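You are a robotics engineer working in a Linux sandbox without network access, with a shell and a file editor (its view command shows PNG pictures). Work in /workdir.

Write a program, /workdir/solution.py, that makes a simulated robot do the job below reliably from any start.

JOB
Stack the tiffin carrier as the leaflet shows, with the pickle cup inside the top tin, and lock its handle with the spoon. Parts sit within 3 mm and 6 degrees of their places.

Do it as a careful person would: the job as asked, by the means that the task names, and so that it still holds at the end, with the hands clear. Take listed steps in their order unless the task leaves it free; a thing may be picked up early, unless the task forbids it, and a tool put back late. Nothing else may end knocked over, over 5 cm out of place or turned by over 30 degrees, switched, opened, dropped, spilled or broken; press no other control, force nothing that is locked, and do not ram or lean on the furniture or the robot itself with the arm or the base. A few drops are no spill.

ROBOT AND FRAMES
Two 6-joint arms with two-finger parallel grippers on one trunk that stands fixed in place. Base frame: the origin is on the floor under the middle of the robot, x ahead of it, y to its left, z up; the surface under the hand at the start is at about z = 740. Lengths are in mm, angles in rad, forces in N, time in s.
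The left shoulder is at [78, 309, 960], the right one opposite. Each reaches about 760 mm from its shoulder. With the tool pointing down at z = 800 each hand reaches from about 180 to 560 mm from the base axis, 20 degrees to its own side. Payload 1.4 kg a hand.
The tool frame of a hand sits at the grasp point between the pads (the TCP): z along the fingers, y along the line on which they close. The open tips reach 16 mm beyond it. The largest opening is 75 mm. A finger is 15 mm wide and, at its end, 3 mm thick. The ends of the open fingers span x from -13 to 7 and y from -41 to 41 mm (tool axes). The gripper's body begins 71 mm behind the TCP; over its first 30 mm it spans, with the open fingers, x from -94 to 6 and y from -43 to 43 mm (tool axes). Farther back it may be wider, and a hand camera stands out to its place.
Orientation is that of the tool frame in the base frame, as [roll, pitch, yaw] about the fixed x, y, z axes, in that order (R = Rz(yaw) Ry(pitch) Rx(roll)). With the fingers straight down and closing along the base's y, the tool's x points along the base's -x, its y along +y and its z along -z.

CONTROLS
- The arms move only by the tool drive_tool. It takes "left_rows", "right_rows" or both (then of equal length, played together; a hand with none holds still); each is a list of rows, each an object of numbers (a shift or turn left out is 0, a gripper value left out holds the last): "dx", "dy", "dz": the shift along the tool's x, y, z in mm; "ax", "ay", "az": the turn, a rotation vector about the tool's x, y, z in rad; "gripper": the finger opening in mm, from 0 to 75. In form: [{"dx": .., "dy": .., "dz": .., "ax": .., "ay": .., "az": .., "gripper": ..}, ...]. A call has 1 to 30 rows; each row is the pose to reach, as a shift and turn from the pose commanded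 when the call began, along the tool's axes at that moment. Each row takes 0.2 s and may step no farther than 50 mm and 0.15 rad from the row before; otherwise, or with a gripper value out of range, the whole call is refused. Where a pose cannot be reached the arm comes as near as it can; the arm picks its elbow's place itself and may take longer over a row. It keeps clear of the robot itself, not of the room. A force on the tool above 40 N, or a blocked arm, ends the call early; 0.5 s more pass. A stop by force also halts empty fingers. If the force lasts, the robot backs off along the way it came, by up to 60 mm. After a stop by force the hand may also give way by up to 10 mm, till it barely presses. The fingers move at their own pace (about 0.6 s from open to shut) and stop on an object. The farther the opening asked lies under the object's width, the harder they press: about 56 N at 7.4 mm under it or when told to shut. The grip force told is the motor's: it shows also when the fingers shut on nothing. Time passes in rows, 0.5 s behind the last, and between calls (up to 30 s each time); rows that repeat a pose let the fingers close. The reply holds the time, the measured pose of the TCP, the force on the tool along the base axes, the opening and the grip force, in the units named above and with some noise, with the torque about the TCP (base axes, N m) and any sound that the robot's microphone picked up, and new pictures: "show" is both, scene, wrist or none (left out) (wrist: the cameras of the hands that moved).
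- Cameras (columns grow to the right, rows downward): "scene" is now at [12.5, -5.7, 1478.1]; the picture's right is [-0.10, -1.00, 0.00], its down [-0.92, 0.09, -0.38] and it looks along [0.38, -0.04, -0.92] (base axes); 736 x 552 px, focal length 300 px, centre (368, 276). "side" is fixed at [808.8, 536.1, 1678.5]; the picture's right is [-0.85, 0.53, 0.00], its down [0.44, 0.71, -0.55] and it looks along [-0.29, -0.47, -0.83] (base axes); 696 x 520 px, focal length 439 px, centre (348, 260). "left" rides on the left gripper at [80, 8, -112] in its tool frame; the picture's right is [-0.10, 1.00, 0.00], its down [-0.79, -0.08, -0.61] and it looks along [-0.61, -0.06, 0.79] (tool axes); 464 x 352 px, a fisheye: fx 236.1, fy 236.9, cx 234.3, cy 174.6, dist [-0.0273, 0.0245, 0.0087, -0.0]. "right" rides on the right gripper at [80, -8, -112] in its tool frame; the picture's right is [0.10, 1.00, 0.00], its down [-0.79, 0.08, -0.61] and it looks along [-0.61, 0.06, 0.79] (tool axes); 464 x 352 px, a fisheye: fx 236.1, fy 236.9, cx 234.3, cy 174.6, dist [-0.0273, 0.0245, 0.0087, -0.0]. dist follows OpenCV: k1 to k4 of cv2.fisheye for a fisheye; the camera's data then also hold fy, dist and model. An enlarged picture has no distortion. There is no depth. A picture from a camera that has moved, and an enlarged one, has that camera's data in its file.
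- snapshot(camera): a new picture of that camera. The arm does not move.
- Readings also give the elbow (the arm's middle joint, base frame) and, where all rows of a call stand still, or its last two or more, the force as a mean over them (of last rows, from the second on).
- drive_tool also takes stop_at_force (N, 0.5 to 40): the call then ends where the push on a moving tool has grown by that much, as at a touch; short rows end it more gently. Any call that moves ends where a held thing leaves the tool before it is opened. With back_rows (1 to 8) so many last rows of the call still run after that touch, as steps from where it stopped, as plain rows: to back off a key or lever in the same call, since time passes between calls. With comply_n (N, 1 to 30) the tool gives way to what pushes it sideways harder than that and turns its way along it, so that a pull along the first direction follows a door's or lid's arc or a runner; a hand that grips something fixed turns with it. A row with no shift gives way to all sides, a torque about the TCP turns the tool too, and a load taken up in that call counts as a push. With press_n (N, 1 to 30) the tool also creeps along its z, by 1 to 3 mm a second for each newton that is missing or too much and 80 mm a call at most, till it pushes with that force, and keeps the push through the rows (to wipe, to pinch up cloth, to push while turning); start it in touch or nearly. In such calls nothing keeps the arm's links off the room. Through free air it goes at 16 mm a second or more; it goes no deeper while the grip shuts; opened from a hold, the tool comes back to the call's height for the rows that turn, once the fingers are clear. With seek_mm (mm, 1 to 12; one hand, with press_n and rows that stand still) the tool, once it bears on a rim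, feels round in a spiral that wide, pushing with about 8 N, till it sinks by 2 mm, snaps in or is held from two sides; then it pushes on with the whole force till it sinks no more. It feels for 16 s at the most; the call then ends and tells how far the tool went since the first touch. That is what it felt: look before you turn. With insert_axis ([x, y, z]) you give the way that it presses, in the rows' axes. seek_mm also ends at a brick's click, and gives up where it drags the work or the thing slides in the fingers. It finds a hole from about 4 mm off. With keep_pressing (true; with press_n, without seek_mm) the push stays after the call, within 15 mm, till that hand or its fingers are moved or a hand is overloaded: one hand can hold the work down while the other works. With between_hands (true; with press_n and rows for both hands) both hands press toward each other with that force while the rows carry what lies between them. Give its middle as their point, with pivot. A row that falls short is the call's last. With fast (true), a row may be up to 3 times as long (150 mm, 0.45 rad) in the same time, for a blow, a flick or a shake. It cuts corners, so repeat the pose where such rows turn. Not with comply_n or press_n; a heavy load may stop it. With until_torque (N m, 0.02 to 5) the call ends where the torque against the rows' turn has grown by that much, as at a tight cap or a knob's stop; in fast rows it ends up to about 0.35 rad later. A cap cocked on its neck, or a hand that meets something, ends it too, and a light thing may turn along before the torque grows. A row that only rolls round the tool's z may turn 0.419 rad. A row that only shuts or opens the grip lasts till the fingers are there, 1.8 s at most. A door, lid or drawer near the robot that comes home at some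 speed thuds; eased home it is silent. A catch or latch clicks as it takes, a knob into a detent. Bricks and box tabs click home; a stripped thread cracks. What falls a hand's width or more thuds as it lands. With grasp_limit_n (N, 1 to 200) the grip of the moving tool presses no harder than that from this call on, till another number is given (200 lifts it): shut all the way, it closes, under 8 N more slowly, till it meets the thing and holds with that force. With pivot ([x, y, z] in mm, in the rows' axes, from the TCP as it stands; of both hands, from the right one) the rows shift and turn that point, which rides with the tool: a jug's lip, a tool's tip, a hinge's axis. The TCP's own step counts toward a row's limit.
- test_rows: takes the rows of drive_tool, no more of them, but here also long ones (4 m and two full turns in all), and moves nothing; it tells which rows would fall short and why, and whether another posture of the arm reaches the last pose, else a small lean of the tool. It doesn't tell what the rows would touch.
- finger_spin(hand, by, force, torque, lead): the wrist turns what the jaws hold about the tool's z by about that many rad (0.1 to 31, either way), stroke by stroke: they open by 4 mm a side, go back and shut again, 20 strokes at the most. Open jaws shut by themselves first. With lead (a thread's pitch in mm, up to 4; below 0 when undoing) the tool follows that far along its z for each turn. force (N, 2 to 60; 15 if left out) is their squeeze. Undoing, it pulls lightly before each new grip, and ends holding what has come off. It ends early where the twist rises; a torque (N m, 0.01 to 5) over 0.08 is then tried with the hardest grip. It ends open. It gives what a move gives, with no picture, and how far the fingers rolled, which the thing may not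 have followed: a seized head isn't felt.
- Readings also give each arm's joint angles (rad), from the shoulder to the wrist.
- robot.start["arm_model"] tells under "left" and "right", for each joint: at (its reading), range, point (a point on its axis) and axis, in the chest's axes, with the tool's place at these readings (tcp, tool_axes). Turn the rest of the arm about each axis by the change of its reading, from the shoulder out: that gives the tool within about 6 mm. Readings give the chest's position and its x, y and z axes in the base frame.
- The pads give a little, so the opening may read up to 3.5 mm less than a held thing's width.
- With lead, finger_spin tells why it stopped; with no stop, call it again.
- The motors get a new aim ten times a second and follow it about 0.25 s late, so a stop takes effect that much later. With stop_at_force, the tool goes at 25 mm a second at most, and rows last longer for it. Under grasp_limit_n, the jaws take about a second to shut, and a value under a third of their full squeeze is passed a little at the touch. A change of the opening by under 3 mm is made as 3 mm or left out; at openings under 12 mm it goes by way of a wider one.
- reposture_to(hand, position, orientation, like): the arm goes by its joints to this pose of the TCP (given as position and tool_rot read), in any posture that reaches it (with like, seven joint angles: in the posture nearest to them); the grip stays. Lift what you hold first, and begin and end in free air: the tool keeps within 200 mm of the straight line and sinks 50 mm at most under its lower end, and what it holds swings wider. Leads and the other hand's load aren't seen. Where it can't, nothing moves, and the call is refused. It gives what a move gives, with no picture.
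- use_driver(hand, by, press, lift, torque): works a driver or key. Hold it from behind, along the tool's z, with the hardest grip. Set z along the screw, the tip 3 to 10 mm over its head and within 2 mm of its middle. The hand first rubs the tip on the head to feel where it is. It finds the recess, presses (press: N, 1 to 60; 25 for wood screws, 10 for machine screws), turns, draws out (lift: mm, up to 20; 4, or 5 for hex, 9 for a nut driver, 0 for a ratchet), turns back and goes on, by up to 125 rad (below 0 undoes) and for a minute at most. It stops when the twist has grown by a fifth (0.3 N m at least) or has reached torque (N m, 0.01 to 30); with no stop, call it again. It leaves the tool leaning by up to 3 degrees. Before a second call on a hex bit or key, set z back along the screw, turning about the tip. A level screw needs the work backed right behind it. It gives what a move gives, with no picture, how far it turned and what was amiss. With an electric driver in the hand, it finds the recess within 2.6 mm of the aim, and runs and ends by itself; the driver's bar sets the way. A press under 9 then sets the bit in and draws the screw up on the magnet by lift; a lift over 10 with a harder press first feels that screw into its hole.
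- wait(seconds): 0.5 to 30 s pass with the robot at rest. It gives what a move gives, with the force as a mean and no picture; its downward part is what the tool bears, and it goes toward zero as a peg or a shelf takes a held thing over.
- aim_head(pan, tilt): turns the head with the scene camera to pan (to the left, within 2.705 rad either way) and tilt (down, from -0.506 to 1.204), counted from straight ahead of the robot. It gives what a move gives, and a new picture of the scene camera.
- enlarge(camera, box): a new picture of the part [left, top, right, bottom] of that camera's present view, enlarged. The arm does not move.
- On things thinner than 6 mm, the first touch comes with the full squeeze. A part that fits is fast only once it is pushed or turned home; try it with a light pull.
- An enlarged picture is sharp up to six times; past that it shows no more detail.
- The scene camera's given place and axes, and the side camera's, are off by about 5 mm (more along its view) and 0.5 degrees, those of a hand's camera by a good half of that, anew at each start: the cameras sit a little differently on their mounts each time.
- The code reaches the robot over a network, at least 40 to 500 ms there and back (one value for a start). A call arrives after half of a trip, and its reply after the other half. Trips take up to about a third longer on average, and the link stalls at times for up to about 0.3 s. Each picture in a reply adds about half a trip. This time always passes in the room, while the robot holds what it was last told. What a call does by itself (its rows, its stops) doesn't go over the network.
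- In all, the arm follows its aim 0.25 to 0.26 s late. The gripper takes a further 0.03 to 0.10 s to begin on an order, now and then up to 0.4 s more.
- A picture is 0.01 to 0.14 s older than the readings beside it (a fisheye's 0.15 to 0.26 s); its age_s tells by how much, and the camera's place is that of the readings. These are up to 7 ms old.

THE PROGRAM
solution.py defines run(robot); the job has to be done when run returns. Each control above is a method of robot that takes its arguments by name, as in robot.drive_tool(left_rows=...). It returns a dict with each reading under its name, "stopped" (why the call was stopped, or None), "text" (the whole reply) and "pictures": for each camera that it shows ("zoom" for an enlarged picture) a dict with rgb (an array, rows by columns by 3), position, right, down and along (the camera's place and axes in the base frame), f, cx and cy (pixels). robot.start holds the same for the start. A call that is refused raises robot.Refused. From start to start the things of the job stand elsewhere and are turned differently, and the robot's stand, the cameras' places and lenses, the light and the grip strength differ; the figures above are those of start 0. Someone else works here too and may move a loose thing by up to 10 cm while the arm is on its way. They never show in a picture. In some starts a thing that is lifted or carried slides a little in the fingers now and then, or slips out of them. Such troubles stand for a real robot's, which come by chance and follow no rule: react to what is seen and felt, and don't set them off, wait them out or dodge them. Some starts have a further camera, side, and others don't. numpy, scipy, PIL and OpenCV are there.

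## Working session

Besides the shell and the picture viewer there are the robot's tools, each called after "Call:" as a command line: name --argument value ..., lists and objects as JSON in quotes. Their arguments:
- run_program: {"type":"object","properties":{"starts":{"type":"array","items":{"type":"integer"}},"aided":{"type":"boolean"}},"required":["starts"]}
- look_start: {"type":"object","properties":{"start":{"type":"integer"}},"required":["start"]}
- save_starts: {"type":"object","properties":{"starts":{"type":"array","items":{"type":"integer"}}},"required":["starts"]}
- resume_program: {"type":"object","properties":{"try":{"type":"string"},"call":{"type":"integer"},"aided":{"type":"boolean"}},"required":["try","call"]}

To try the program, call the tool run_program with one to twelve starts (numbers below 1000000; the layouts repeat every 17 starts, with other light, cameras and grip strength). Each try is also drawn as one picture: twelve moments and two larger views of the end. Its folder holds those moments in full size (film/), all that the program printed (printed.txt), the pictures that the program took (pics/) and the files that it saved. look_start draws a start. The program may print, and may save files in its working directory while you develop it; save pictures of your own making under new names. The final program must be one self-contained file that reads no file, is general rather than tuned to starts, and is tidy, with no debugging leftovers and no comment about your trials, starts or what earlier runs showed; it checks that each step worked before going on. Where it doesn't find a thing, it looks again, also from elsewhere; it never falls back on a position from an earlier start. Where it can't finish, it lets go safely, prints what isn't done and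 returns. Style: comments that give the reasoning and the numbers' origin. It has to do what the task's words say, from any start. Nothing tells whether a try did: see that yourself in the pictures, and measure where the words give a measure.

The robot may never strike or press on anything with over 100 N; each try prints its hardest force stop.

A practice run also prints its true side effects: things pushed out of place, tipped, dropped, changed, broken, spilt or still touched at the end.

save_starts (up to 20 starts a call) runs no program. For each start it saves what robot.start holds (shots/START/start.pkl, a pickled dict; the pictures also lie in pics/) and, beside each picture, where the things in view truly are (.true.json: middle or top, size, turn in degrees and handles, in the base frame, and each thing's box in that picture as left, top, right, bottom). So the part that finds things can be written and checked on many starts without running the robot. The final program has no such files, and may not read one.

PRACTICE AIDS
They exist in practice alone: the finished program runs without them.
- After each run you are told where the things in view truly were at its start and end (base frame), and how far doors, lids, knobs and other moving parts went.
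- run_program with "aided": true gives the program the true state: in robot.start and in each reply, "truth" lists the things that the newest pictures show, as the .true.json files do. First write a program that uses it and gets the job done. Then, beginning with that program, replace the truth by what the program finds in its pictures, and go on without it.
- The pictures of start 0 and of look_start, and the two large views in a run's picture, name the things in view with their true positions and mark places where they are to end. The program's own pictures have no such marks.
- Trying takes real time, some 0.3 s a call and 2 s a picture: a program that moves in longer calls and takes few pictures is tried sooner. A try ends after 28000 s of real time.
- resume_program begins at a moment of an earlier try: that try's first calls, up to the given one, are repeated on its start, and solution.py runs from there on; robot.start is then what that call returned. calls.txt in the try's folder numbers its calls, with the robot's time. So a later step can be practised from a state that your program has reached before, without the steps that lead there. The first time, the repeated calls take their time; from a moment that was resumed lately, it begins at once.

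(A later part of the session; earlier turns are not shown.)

```bash
cd /workdir && cat src/10_geom.py src/20_vision.py
```

```text
import itertools

import cv2
import numpy as np
from scipy.ndimage import map_coordinates
from scipy.spatial.transform import Rotation

# ---------------------------------------------------------------- geometry
# Poses are 4 x 4 matrices in the base frame; lengths in mm, angles in rad.

DEG = np.pi / 180
X, Y, Z = np.eye(3)
FINGERS_DOWN = np.diag([-1.0, 1.0, -1.0])


def rot(vector):
    return Rotation.from_rotvec(vector).as_matrix()


def rotvec(matrix):
    return Rotation.from_matrix(matrix).as_rotvec()


def pose(position, rotation=np.eye(3)):
    result = np.eye(4)
    result[:3, :3], result[:3, 3] = rotation, position
    return result


def level(position, yaw=0.0):
    return pose(position, rot(Z * yaw))


def shifted(place, shift):
    result = place.copy()
    result[..., :3, 3] += shift
    return result


def apply(place, points):
    """Points (n, 3) in the axes of one or many poses, told in the base frame."""
    return points @ np.swapaxes(place[..., :3, :3], -1, -2) + place[..., None, :3, 3]


def yaw_of(place):
    return np.arctan2(place[1, 0], place[0, 0])


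def tilt_of(place):
    return np.arccos(np.clip(place[2, 2], -1, 1))


def wrap(angle, period=2 * np.pi):
    return (angle + period / 2) % period - period / 2


def norm(vectors):
    return np.linalg.norm(vectors, axis=-1)


def unit(vectors):
    return vectors / np.maximum(norm(vectors), 1e-9)[..., None]


def turn_onto(a, b):
    """The smallest rotation that takes the direction a to the direction b."""
    axis = np.cross(a, b)
    return rot(unit(axis) * np.arctan2(norm(axis), a @ b))


def tool_axes(yaw, lean, roll=0.0):
    """Fingers down, leant about the closing line so that they point toward yaw."""
    return rot(Z * yaw) @ rot(X * roll) @ rot(-Y * lean) @ FINGERS_DOWN


def offset(a, b):
    """The shift and the turn, along the base axes, that lead from the pose a to the pose b."""
    return b[:3, 3] - a[:3, 3], rotvec(b[:3, :3] @ a[:3, :3].T)


def apart(a, b, loose=np.zeros(3)):
    """How far two poses differ, in mm, counting only half along the loose direction.

    A degree counts as 1 mm, as it does at a tin's rim.
    """
    shift, turn = offset(a, b)
    return max(norm(shift - 0.5 * loose * (shift @ loose)), norm(turn) / DEG)


def between(a, b, share):
    shift, turn = offset(a, b)
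    return pose(a[:3, 3] + share * shift, rot(share * turn) @ a[:3, :3])


inv = np.linalg.inv

# -------------------------------------------------------------- kinematics
# Link lengths and ranges are those of robot.start["arm_model"]. The joints here are
# swing, shoulder, elbow bend, wrist pitch, wrist side and roll, alike for both arms.

ARM_FOOT = {"left": np.array([60.0, 300.0, 960.0]), "right": np.array([60.0, -300.0, 960.0])}
SHOULDER_OUT, UPPER_ARM, FOREARM, WRIST_DROP = 20.0, 264.0, 252.24, 74.0
WRIST_IN_TOOL = np.array([-44.0, 0.0, -166.3])
FOREARM_KINK = 0.2402
JOINT_LOW = np.array([-2.58, -1.536, 0.2, -1.536, -1.536, -2.059])  # bend 0 is singular
JOINT_HIGH = np.array([2.58, 2.059, 2.81, 1.536, 1.536, 2.059])


def joints_for(hand, tools):
    """Joint angles for one or many tool poses; too far away shows as bend 0."""
    axes = tools[..., :3, :3]
    wrist = tools[..., :3, 3] + axes @ WRIST_IN_TOOL - ARM_FOOT[hand]
    swing = np.arctan2(wrist[..., 1], wrist[..., 0])
    c, s = np.cos(swing)[..., None], np.sin(swing)[..., None]
    upright = axes @ FINGERS_DOWN
    outward = c * upright[..., 0, :] + s * upright[..., 1, :]
    sideways = c * upright[..., 1, :] - s * upright[..., 0, :]
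    pitch = np.arctan2(outward[..., 2], upright[..., 2, 2])
    side = -np.arcsin(np.clip(sideways[..., 2], -1, 1))
    roll = np.arctan2(sideways[..., 0], sideways[..., 1])
    out = norm(wrist[..., :2]) + WRIST_DROP * np.sin(pitch) - SHOULDER_OUT
    up = wrist[..., 2] + WRIST_DROP * np.cos(pitch)
    cosine = (out**2 + up**2 - UPPER_ARM**2 - FOREARM**2) / (2 * UPPER_ARM * FOREARM)
    bend = np.arccos(np.clip(cosine, -1, 1))
    shoulder = np.arctan2(out, up) - np.arctan2(
        FOREARM * np.sin(bend), UPPER_ARM + FOREARM * np.cos(bend))
    wrist_pitch = pitch - shoulder - bend - FOREARM_KINK + np.pi
    return np.stack([swing, shoulder, bend, wrist_pitch, side, roll], axis=-1)


def tools_at(hand, joints):
    """Tool poses for rows of joint angles."""
    swing, shoulder, bend, wrist_pitch, side, roll = np.atleast_2d(joints).T
    pitch = wrist_pitch + shoulder + bend + FOREARM_KINK - np.pi
    out = (SHOULDER_OUT + UPPER_ARM * np.sin(shoulder) + FOREARM * np.sin(shoulder + bend)
           - WRIST_DROP * np.sin(pitch))
    up = (UPPER_ARM * np.cos(shoulder) + FOREARM * np.cos(shoulder + bend)
          - WRIST_DROP * np.cos(pitch))
    wrist = ARM_FOOT[hand] + np.column_stack([out * np.cos(swing), out * np.sin(swing), up])
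    axes = (rot(np.outer(swing, Z)) @ rot(np.outer(pitch, Y)) @ rot(np.outer(side, X))
            @ rot(np.outer(roll, Z)) @ FINGERS_DOWN)
    tools = np.tile(np.eye(4), (len(swing), 1, 1))
    tools[:, :3, :3], tools[:, :3, 3] = axes, wrist - axes @ WRIST_IN_TOOL
    return tools


def joint_room(hand, tools):
    """How far (rad) the tightest joint is from its end at these poses."""
    joints = joints_for(hand, tools)
    return np.minimum(joints - JOINT_LOW, JOINT_HIGH - joints).min(axis=-1)


# ------------------------------------------------------------------- parts
# Sizes measured on enlarged pictures. A part's origin is the middle of its foot, with x
# along the posts, lugs or slots; the spoon's is the middle of its axis, x toward the bowl.

TABLE = 740.0
POST_X, POST_TOP = 58.3, 177.0
HEIGHT = {"frame": 8.0, "tin": 48.0, "lid": 20.0, "cup": 23.0, "handle": 46.0, "spoon": 7.0}
RADIUS = {"frame": 60.0, "tin": 55.0, "lid": 55.0, "cup": 23.0}
ROUND = ("lid", "cup")
SHANK_RADIUS, NECK, BOWL = 2.5, 52.5, 79.0  # the neck lies free between the rest and the bowl
ON_REST = pose(21 * Z, rot(15 * DEG * X))  # how the spoon lies over the table, on its rest
OFF_REST = pose(4.5 * Z, rot(-DEG * Y))

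# Colour layers in which an edge is looked for; ANY takes a step either way in any of them.
PALE, TEAL, BRIGHT, BLACK, ANY = range(5)

# An edge model is an array with a row for each sample: its point, half the stretch of edge
# that it stands for, the direction in which its layer falls, and the layer.


def edge_rows(points, along, falling, layer):
    points = np.atleast_2d(points)
    columns = [np.broadcast_to(v, points.shape) for v in (points, along, falling)]
    return np.column_stack(columns + [np.full(len(points), layer)])


def ring(radius, z, layer, falling=1, count=60):
    angles = (np.arange(count) + 0.5) * 2 * np.pi / count
    out = np.column_stack([np.cos(angles), np.sin(angles), np.zeros(count)])
    along = np.cross(Z, out) * min(1.5, np.pi * radius / count)
    return edge_rows(out * radius + Z * z, along, out * falling, layer)


def line(a, b, falling, layer, count):
    a, b = np.asarray(a, float), np.asarray(b, float)
    shares = (np.arange(count) + 0.5) / count
    return edge_rows(a + np.outer(shares, b - a), (b - a) * 0.35 / count, falling, layer)


def toward(edges, eye):
    """For samples on an upright wall round the z axis: how squarely it faces the eye."""
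    return np.sum(unit(edges[:, :2]) * unit(eye - edges[:, :3])[:, :2], axis=1)


def box_outline(middle, half, eye, layer, spacing, rounding=0.0, axes=(0, 1, 2)):
    """The edges of a box that form its outline as seen from the eye."""
    rows = [np.zeros((0, 10))]
    core = np.asarray(half, float) - rounding
    for axis, s, t in itertools.product(axes, (-1, 1), (-1, 1)):
        along, one, other = np.roll(np.eye(3), -axis, axis=0) * [[1], [s], [t]]
        centre = middle + (one + other) * core
        if ((eye - centre) @ one > 0) != ((eye - centre) @ other > 0):
            out = unit(np.cross(along, eye - centre))
            out *= np.sign(out @ (one + other))
            centre = centre + rounding * out
            count = int(2 * core[axis] / spacing)
            if count:
                rows.append(line(centre - along * core, centre + along * core, out, layer, count))
    return np.vstack(rows)


def sight_meets_box(points, eye, middle, half):
    sight = points - eye
    sight[np.abs(sight) < 1e-9] = 1e-9
    a, b = (np.subtract(middle, half) - eye) / sight, (np.add(middle, half) - eye) / sight
    return np.minimum(a, b).max(axis=1) < np.maximum(a, b).min(axis=1)


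def frame_edges(eye):
    rows = [ring(60, 8, PALE)]
    for x in (-POST_X, POST_X):
        # The posts mirror the table, so their sides are faint; their flat tips shine.
        rows.append(box_outline(np.array([x, 0, 90]), (1.5, 7, 73), eye, ANY, 14, axes=(2,)))
        for s in (-1, 1):
            edge = x + 0.7 * s
            rows.append(line((edge, -3, POST_TOP), (edge, 3, POST_TOP), s * X, PALE, 3))
            rows.append(line((x - 0.5, 3 * s, POST_TOP), (x + 0.5, 3 * s, POST_TOP),
                             s * Y, PALE, 3))
    return np.vstack(rows)


def tin_edges(eye):
    lugs = []
    for s, t in itertools.product((-1, 1), repeat=2):
        lugs.append(line((56 * s, 8.2 * t, 42), (64 * s, 8.2 * t, 42), -t * Y, PALE, 3))
        lugs.append(line((56 * s, 11.2 * t, 42), (64 * s, 11.2 * t, 42), t * Y, PALE, 3))
        lugs.append(line((64 * s, 8.2 * t, 42), (64 * s, 11.2 * t, 42), s * X, PALE, 1))
    lugs = np.vstack(lugs)
    sight = eye - lugs[:, :3]
    at_rim = lugs[:, :2] + sight[:, :2] * 6 / np.maximum(sight[:, 2:], 1)
    return np.vstack([ring(55, 48, PALE, count=80), lugs[norm(at_rim) > 56]])


def lid_edges(eye):
    """The flange's top: against what lies behind it on the far side, else against shade."""
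    far, near = ring(55.1, 20, TEAL), ring(55.2, 20, BRIGHT)
    inner, knob = ring(49.4, 20, BRIGHT, falling=-1, count=40), ring(10, 14.3, BRIGHT, count=16)
    return np.vstack([far[toward(far, eye) < 0.08], near[toward(near, eye) >= 0.08],
                      inner[toward(inner, eye) < -0.1], knob[toward(knob, eye) > 0.1]])


def handle_edges(eye):
    boxes = [((0, 0, 2.5), (55, 13.8, 2.5), 0), ((0, 0, 2.5), (8.9, 31.9, 2.5), 0),
             ((0, 0, 41.5), (8.8, 31.8, 4.5), 3.4)]
    for s in (-1, 1):
        boxes += [((65.85 * s, 0, 2.5), (4.85, 13.8, 2.5), 0),
                  ((0, 28.2 * s, 21), (8.8, 3.5, 17), 1.5)]
        boxes += [((58 * s, 10.95 * t, 2.5), (3, 2.85, 2.5), 0) for t in (-1, 1)]
    edges = np.vstack([box_outline(np.array(middle), half, eye, BLACK, 4.2, rounding)
                       for middle, half, rounding in boxes])
    beside = edges[:, :3] + 1.6 * edges[:, 6:9]
    covered = [sight_meets_box(beside, eye, middle, half) for middle, half, _ in boxes]
    return edges[~np.any(covered, axis=0)]


def finger_edges(_):
    """The outline of the wide-open fingertips in their own hand's camera, in tool axes."""
    rows = []
    for s in (-1, 1):
        rows += [line((5, 38.2 * s, 16), (5, 40.4 * s, 16), Z, BLACK, 4),
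                 line((5, 40.7 * s, 15), (5, 45.3 * s, -10), s * Y, BLACK, 8),
                 line((4, 37.75 * s, 16), (-7, 37.9 * s, 16), Z, BLACK, 3),
                 line((-10, 37.9 * s, 14), (-33.6, 37.9 * s, -20), -X, BLACK, 12)]
    return np.vstack(rows)


def spoon_edges(eye):
    # The shank is a mirror: it is pale only where it throws the sight above the horizon.
    rise = np.arctan2(eye[2], eye[1])
    across = np.array([0, -np.sin(rise), np.cos(rise)])
    rows = [line((-100, -0.4, 0.3), (-100, 0.4, 0.3), -X, PALE, 2)]
    for angle, s in ((rise / 2, -1), (rise / 2 + np.pi / 2, 1)):
        offset = SHANK_RADIUS * np.array([0, np.cos(angle), np.sin(angle)])
        rows.append(line(offset - 93 * X, offset + 56 * X, s * across, PALE, 22))
    bowl = ring(1, 0, PALE, count=36)
    bowl[:, :6] *= [21, 14, 0, 14, 9, 0]
    bowl[:, 0] += BOWL
    return np.vstack(rows + [bowl[bowl[:, 0] > 59.5]])


EDGES = {"frame": frame_edges, "tin": tin_edges, "lid": lid_edges,
         "cup": lambda _: ring(RADIUS["cup"], HEIGHT["cup"], PALE, count=48),
         "cup in tin": lambda _: ring(RADIUS["cup"], HEIGHT["cup"], BRIGHT, falling=-1, count=48),
         "handle": handle_edges, "spoon": spoon_edges, "fingers": finger_edges}

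# ------------------------------------------------------------------ vision


def camera_place(picture):
    axes = np.column_stack([picture["right"], picture["down"], picture["along"]])
    return pose(picture["position"], Rotation.from_matrix(axes).as_matrix())


def is_table(rgb):
    """The table is a dull red: green is about 0.67 of red, and blue nearly as strong."""
    r, g, b = np.moveaxis(rgb, -1, 0)
    return (g < 0.8 * r) & (g < 1.33 * b)


class View:
    """A picture without distortion, its camera's pose, and its colour layers."""

    def __init__(self, picture, place):
        self.place, self.f = place, picture["f"]
        self.centre = np.array([picture["cx"], picture["cy"]]) - 0.5
        rgb = picture["rgb"].astype(np.float32)
        self.size = np.array(rgb.shape[1::-1])
        # Exposure differs between cameras, so the table's red is brought to 100.
        table = rgb[::4, ::4][is_table(rgb[::4, ::4])]
        if len(table) > 200:
            rgb *= 100 / np.clip(np.median(table[:, 0]), 60, 170)
        self.rgb = rgb
        r, g = rgb[..., 0], rgb[..., 1]
        light = np.maximum(r, g)
        tint = np.abs(r - g) / (light + 10)  # tells a black part from its shadow
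        self.layers = np.dstack([1.3 * (g - 0.67 * r), 0.7 * (g - r), g, -0.35 * light - 100 * tint])

    @property
    def eye(self):
        return self.place[:3, 3]

    def project(self, points):
        local = (points - self.eye) @ self.place[:3, :3]
        return self.centre + self.f * local[..., :2] / np.maximum(local[..., 2:], 1.0)

    def on_plane(self, pixels, z):
        flat = (np.asarray(pixels) - self.centre) / self.f
        rays = np.concatenate([flat, np.ones_like(flat[..., :1])], -1) @ self.place[:3, :3].T
        return self.eye + rays * (z - self.eye[2]) / np.minimum(rays[..., 2:], -1e-3)

    def scale_at(self, point):
        """Pixels per millimetre."""
        return self.f / max((point - self.eye) @ self.place[:3, 2], 30.0)

    def covered(self, pixels, bodies):
        """Which pixels lie outside the picture or within the outline of a convex body."""
        hidden = np.any((pixels < 2) | (pixels > self.size - 3), axis=1)
        for body in bodies:
            hidden |= inside_hull(pixels, self.project(body))
        return hidden


def inside_hull(points, corners):
    hull = cv2.convexHull(corners.astype(np.float32))[:, 0]
    sides, offsets = np.roll(hull, -1, axis=0) - hull, points[:, None] - hull
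    return np.all(sides[:, 0] * offsets[..., 1] >= sides[:, 1] * offsets[..., 0], axis=1)


def sample(image, pixels):
    flat = pixels.reshape(pixels.shape[0], -1, 2).astype(np.float32)
    values = cv2.remap(image, flat, None, cv2.INTER_LINEAR, borderMode=cv2.BORDER_REPLICATE)
    return values.reshape(pixels.shape[:-1] + image.shape[2:])


class Drawn:
    """The edges of a part at a pose as a view would show them, less what bodies hide."""

    def __init__(self, kind, place, view, bodies=()):
        edges = EDGES[kind]((view.eye - place[:3, 3]) @ place[:3, :3])
        self.total = len(edges)
        edges = edges[~view.covered(view.project(apply(place, edges[:, :3])), bodies)]
        self.points, self.layer = apply(place, edges[:, :3]), edges[:, 9].astype(int)
        self.pixels = view.project(self.points)
        self.along = view.project(self.points + edges[:, 3:6] @ place[:3, :3].T) - self.pixels
        falling = view.project(self.points + 0.1 * edges[:, 6:9] @ place[:3, :3].T) - self.pixels
        normal = unit(self.along[:, ::-1] * [1, -1])
        self.normal = normal * np.sign(np.sum(normal * falling, axis=1))[:, None]


def find_steps(view, drawn, reach):
    """Offset (px) and height of the likeliest step across each sample; height 0 if none."""
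    pitch, blur = 0.5, 0.9
    kernel = np.arange(-5, 6) * pitch
    kernel = -kernel * np.exp(-0.5 * (kernel / blur) ** 2)
    kernel /= kernel[kernel > 0].sum()
    count = int(reach / pitch) + 7
    offsets = np.arange(-count, count + 1) * pitch
    pixels = (drawn.pixels[:, None, None] + offsets[:, None] * drawn.normal[:, None, None]
              + np.linspace(-1, 1, 7)[:, None, None] * drawn.along[:, None, None])
    profile = sample(view.layers, pixels).mean(axis=1)
    fall = np.lib.stride_tricks.sliding_window_view(profile, len(kernel), axis=1) @ kernel
    fall = np.dstack([fall, 1.5 * norm(fall)])
    rows = np.arange(len(fall))
    fall, offsets = fall[rows, :, drawn.layer], offsets[6:-6]
    before, here, after = fall[:, :-2], fall[:, 1:-1], fall[:, 2:]
    peaks = np.where((here >= before) & (here > after) & (here > 6), here, 0)
    best = np.argmax(np.sqrt(peaks) * np.exp(-0.5 * (offsets / reach) ** 2), axis=1)
    a, b, c = before[rows, best], here[rows, best], after[rows, best]
    fraction = np.clip(0.5 * (c - a) / np.maximum(2 * b - a - c, 1e-6), -0.5, 0.5)
    return offsets[best] + pitch * fraction, peaks[rows, best]


class Fit:
    """A fitted pose; of the samples in view, `share` lie on a step, and `seen` of them all."""

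    def __init__(self, place, hits=0.0, shown=1, total=1):
        self.place, self.share, self.seen = place, hits / max(shown, 1), hits / total

    @property
    def good(self):
        return self.share > 0.5 and self.seen > 0.22


def spreads(sideways, height, tilt, turn, roll=None):
    """How far a guess may be off (mm, degrees): along its own x, y and z, and about them."""
    return np.array([sideways, sideways, height, (roll or tilt) * DEG, tilt * DEG, turn * DEG])


def spread_axes(guess):
    """Takes a shift and turn from the base axes to those of the guess, laid level."""
    return np.kron(np.eye(2), rot(-Z * yaw_of(guess)))


FREE = spreads(50, 12, 8, 15)
UNLEVELLED = spreads(50, 12, 0.6, 15)
STANDING = spreads(50, 0.2, 0.01, 15)
UPRIGHT = spreads(50, 0.4, 0.3, 15)  # for the frame, whose posts show the camera's tilt


def refine(kind, place, sights, spread=FREE, reaches=(3.5, 2.5, 1.6, 1.0, 0.8), prior=None):
    """Pulls a model's edges onto the steps in (view, hiding bodies) pairs: robust least squares."""
    prior = place if prior is None else prior
    stiffness = spread_axes(prior).T / np.square(spread) @ spread_axes(prior)
    if kind in ROUND:
        stiffness[3:, 3:] += 1e6 * np.outer(prior[:3, 2], prior[:3, 2])  # no spin shows
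    for reach in reaches:
        matches, shown, total = [], 0, 0
        for view, bodies in sights:
            drawn = Drawn(kind, place, view, bodies)
            if len(drawn.pixels) < 8:
                return Fit(place)
            scale = view.scale_at(drawn.points.mean(axis=0))
            across, height = find_steps(view, drawn, max(reach * scale, 1.5))
            matches.append((view, apply(inv(place), drawn.points), drawn.normal / scale,
                            drawn.pixels + across[:, None] * drawn.normal,
                            np.minimum(height / 18, 1)))
            shown, total = shown + len(across), total + drawn.total
        for _ in range(4):
            astray = np.concatenate(offset(prior, place))
            matrix, pull, hits = stiffness.copy(), -stiffness @ astray, 0.0
            for view, local, normal, found, strength in matches:
                points = apply(place, local)
                pixels = view.project(points)
                miss = np.sum((found - pixels) * normal, axis=1)
                slope = np.column_stack([np.sum((view.project(points + 0.01 * axis) - pixels)
                                                * normal, axis=1) for axis in (X, Y, Z)]) / 0.01
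                slope = np.hstack([slope, np.cross(points - place[:3, 3], slope)])
                # Neighbouring samples err together, so each counts as good to 0.4 mm only.
                weight = strength / (1 + (2.5 * miss / reach) ** 2) ** 2 / 0.4**2
                matrix += slope.T @ (weight[:, None] * slope)
                pull += slope.T @ (weight * miss)
                hits += np.sum((strength > 0) * np.exp(-(miss / 0.6) ** 4))
            step = np.linalg.solve(matrix, pull)
            place = pose(place[:3, 3] + step[:3], rot(step[3:]) @ place[:3, :3])
    return Fit(place, hits, shown, total)


class Slopes:
    """A shrunken picture's gradients, for scoring many poses of a model quickly."""

    def __init__(self, view, cell):
        self.cell = max(cell, 1.0)
        blurred = cv2.GaussianBlur(view.layers, (0, 0), 0.7 * self.cell)
        columns, rows = (np.arange(0, n, self.cell) for n in view.size)
        down, right = np.gradient(sample(blurred, np.dstack(np.meshgrid(columns, rows))),
                                  axis=(0, 1))
        slopes = np.stack([right, down], axis=-1)
        self.slopes = np.pad(slopes[:, :, [PALE, TEAL, BRIGHT, BLACK, BRIGHT]],
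                             ((1, 1), (1, 1), (0, 0), (0, 0)))

    def best_shift(self, drawn, span):
        """The best score of the drawn edges within span px either way, and its shift."""
        steps = np.arange(-int(span / self.cell), int(span / self.cell) + 1)
        cells = np.rint(drawn.pixels / self.cell).astype(int) + 1
        columns = np.clip(cells[:, :1] + steps, 0, self.slopes.shape[1] - 1)[:, None]
        rows = np.clip(cells[:, 1:] + steps, 0, self.slopes.shape[0] - 1)[:, :, None]
        layer = drawn.layer[:, None, None]
        fall = -np.einsum("nijk,nk->nij", self.slopes[rows, columns, layer], drawn.normal)
        score = np.clip(np.where(layer == ANY, np.abs(fall), fall) / 9, -0.3, 1).sum(axis=0)
        row, column = np.unravel_index(np.argmax(score), score.shape)
        return score[row, column] / drawn.total, steps[[column, row]] * self.cell


def spun(place, angle):
    return place @ level((0, 0, 0), angle)


def locate(kind, guess, view, span, spread=FREE, turn=8 * DEG, riders=(), bodies=()):
    """Finds a part within span mm and turn rad of a guess.

    riders are bodies that hide it and go with it (in its axes); bodies stay where they are.
    """
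    def hiding(place):
        return [apply(place, body) for body in riders] + list(bodies)

    middle = apply(guess, Z[None] * HEIGHT.get(kind, 0))[0]
    scale, sight = view.scale_at(middle), middle - view.eye
    coarse = Slopes(view, 1.5 * scale)
    has_ring = kind not in ("handle", "spoon")
    turns = [0] if has_ring else np.linspace(-turn, turn, 2 * int(turn / (2.5 * DEG)) + 1)
    # A wrong distance changes the apparent size enough to matter only from close by.
    depths = np.linspace(-0.5, 0.5, 5) * span if norm(sight) < 400 and spread[2] > 5 else (0,)
    tries = []
    for angle, depth in itertools.product(turns, depths):
        place = shifted(spun(guess, angle), unit(sight) * depth)
        drawn = Drawn(kind, place, view, hiding(place))
        if len(drawn.pixels) >= 8:
            score, shift = coarse.best_shift(drawn, span * scale)
            shift = view.place[:3, :2] @ shift / view.scale_at(middle + unit(sight) * depth)
            if len(depths) == 1:
                shift -= sight * shift[2] / sight[2]
            tries.append((score, shifted(place, shift)))
    best = Fit(guess)
    for _, place in sorted(tries, key=lambda t: -t[0])[:3]:
        fit = refine(kind, place, [(view, hiding(place))], spread)
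        if turn and kind in ("tin", "frame"):
            # The ring is placed; the lugs or posts now tell the turn.
            fine, slack = Slopes(view, 0.7 * scale), 3 * scale * (kind == "frame")
            angle = max(np.arange(-turn, turn, DEG), key=lambda a: fine.best_shift(
                Drawn(kind, spun(fit.place, a), view, hiding(fit.place)), slack)[0])
            fit = refine(kind, spun(fit.place, angle), [(view, hiding(fit.place))], spread,
                         (2.0, 1.4, 1.0, 0.8), prior=spun(place, angle))
        # A fit that strays far beyond the guess's spread has caught something else.
        astray = np.abs(spread_axes(guess) @ np.concatenate(offset(guess, fit.place))) / spread
        if fit.seen > best.seen and astray[2:5].max() < 3.5:
            best = fit
        if best.share > 0.85:
            break
    return best


class Plan:
    """A view laid flat on the table, CELL mm to the pixel, with x down the rows."""

    CELL = 3.0
    XS, YS = np.arange(90, 1020, CELL), np.arange(-850, 1000, CELL)
    # Each kind's colour, the height of its plainest face, and its half length and width.
    SHAPES = {"frame": ("steel", 8, 60, 60), "tin": ("steel", 48, 55, 55),
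              "lid": ("teal", 14, 55, 55), "cup": ("steel", 23, 22, 22),
              "handle": ("black", 3, 71, 13), "spoon": ("steel", 20, 100, 14)}

    def __init__(self, view):
        self.view = view
        r, g, b = np.moveaxis(view.rgb, -1, 0)
        grey = np.clip((g / (r + 1) - 0.74) / 0.14, 0, 1) * (g < 1.3 * r) * (g < 1.3 * b)
        colours = {"table": is_table(cv2.GaussianBlur(view.rgb, (0, 0), 1)),
                   "teal": np.clip((g - 1.2 * r) / 15, 0, 1),
                   "steel": grey * np.clip((g - 52) / 20, 0, 1),
                   "black": grey * np.clip((76 - g) / 15, 0, 1)}
        self.colours = {name: image.astype(np.float32) for name, image in colours.items()}

    def flat(self, colour, height=0.0):
        points = np.stack(np.meshgrid(self.XS, self.YS, [TABLE + height], indexing="ij"), -1)
        pixels = self.view.project(points[:, :, 0]).astype(np.float32)
        return cv2.remap(self.colours[colour], pixels, None, cv2.INTER_LINEAR)

    def stencil(self, kind, yaw):
        """Weights that give a shape's mean colour less that of a band round it."""
        _, _, length, width = self.SHAPES[kind]
        steps = np.arange(-(length + 12) // self.CELL, 1) * self.CELL
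        x, y = np.meshgrid(*[np.r_[steps, -steps[-2::-1]]] * 2, indexing="ij")
        x, y = x * np.cos(yaw) + y * np.sin(yaw), y * np.cos(yaw) - x * np.sin(yaw)
        if length == width:
            pieces = [np.hypot(x, y) - length]
        elif kind == "spoon":
            pieces = [np.hypot((x - BOWL) / 1.5, y) - width,
                      np.maximum(np.abs(x + 22) - 76, np.abs(y) - 2.2)]
        else:
            pieces = [np.maximum(np.abs(x) - length, np.abs(y) - width)]
        weights = 0.0
        for outside in pieces:
            inside, band = outside < 0, (outside > 3) & (outside < 10)
            weights += inside / inside.sum() - band / band.sum()
        return (weights / len(pieces)).astype(np.float32)

    def candidates(self, kind, count, lift=0.0):
        """Rough poses of up to count patches shaped and coloured like this kind, best first."""
        colour, height, length, width = self.SHAPES[kind]
        image = self.flat(colour, height + lift)
        yaws = ([0.0] if length == width else
                np.arange(0, 360, 2.5) * DEG if kind == "spoon" else np.arange(0, 180, 5) * DEG)
        score, best_yaw = np.full(image.shape, -1.0), np.zeros(image.shape)
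        for yaw in yaws:
            match = cv2.filter2D(image, -1, self.stencil(kind, yaw))
            best_yaw[match > score] = yaw
            score = np.maximum(score, match)
        # Parts have table round them; patches on the leaflet, the walls and the arms don't.
        side = 2 * int((length + 45) / self.CELL) + 1
        score *= np.minimum(cv2.blur(self.flat("table", height + lift), (side, side)) / 0.3, 1)
        found = []
        while len(found) < count and score.max() > 0.33:
            i, j = np.unravel_index(np.argmax(score), score.shape)
            place = level((self.XS[i], self.YS[j], TABLE + lift), best_yaw[i, j])
            found.append(place @ ON_REST if kind == "spoon" else place)
            score[np.hypot(self.XS[:, None] - self.XS[i], self.YS - self.YS[j]) < length + 20] = -1
        return found

    def patches(self, mask, least_area):
        """Bounds (x from, x to, y from, y to) of the connected patches of a flat mask."""
        _, _, stats, _ = cv2.connectedComponentsWithStats(mask.astype(np.uint8))
        return [(self.XS[i], self.XS[i + rows - 1], self.YS[j], self.YS[j + columns - 1])
                for j, i, columns, rows, area in stats[1:] if area * self.CELL**2 > least_area]

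    def table_bounds(self):
        table = cv2.morphologyEx(self.flat("table"), cv2.MORPH_OPEN, np.ones((5, 5))) > 0.5
        bounds = np.array(self.patches(table, 1500)).reshape(-1, 4)
        if not len(bounds):
            return None
        return bounds[:, 0].min(), bounds[:, 1].max(), bounds[:, 2].min(), bounds[:, 3].max()

    def tall_things(self, table):
        """Bounds of things on the table that are larger than any part, such as the leaflet."""
        side = 2 * int(64 / self.CELL) + 1
        solid = cv2.medianBlur((self.flat("table") < 0.5).astype(np.uint8), 5)
        solid = cv2.morphologyEx(solid, cv2.MORPH_OPEN, np.ones((side, side)))
        solid[(self.XS < 480) | (self.XS > table[1] - 25)] = 0  # nearer are the parked arms
        solid[:, (self.YS < table[2] + 25) | (self.YS > table[3] - 25)] = 0
        return self.patches(solid, 8000)

    def free_radius(self):
        """For each cell, how far it is to anything that isn't bare table."""
        table = cv2.medianBlur((self.flat("table") > 0.5).astype(np.uint8), 3)
        return cv2.distanceTransform(table, cv2.DIST_L2, 5) * self.CELL
```

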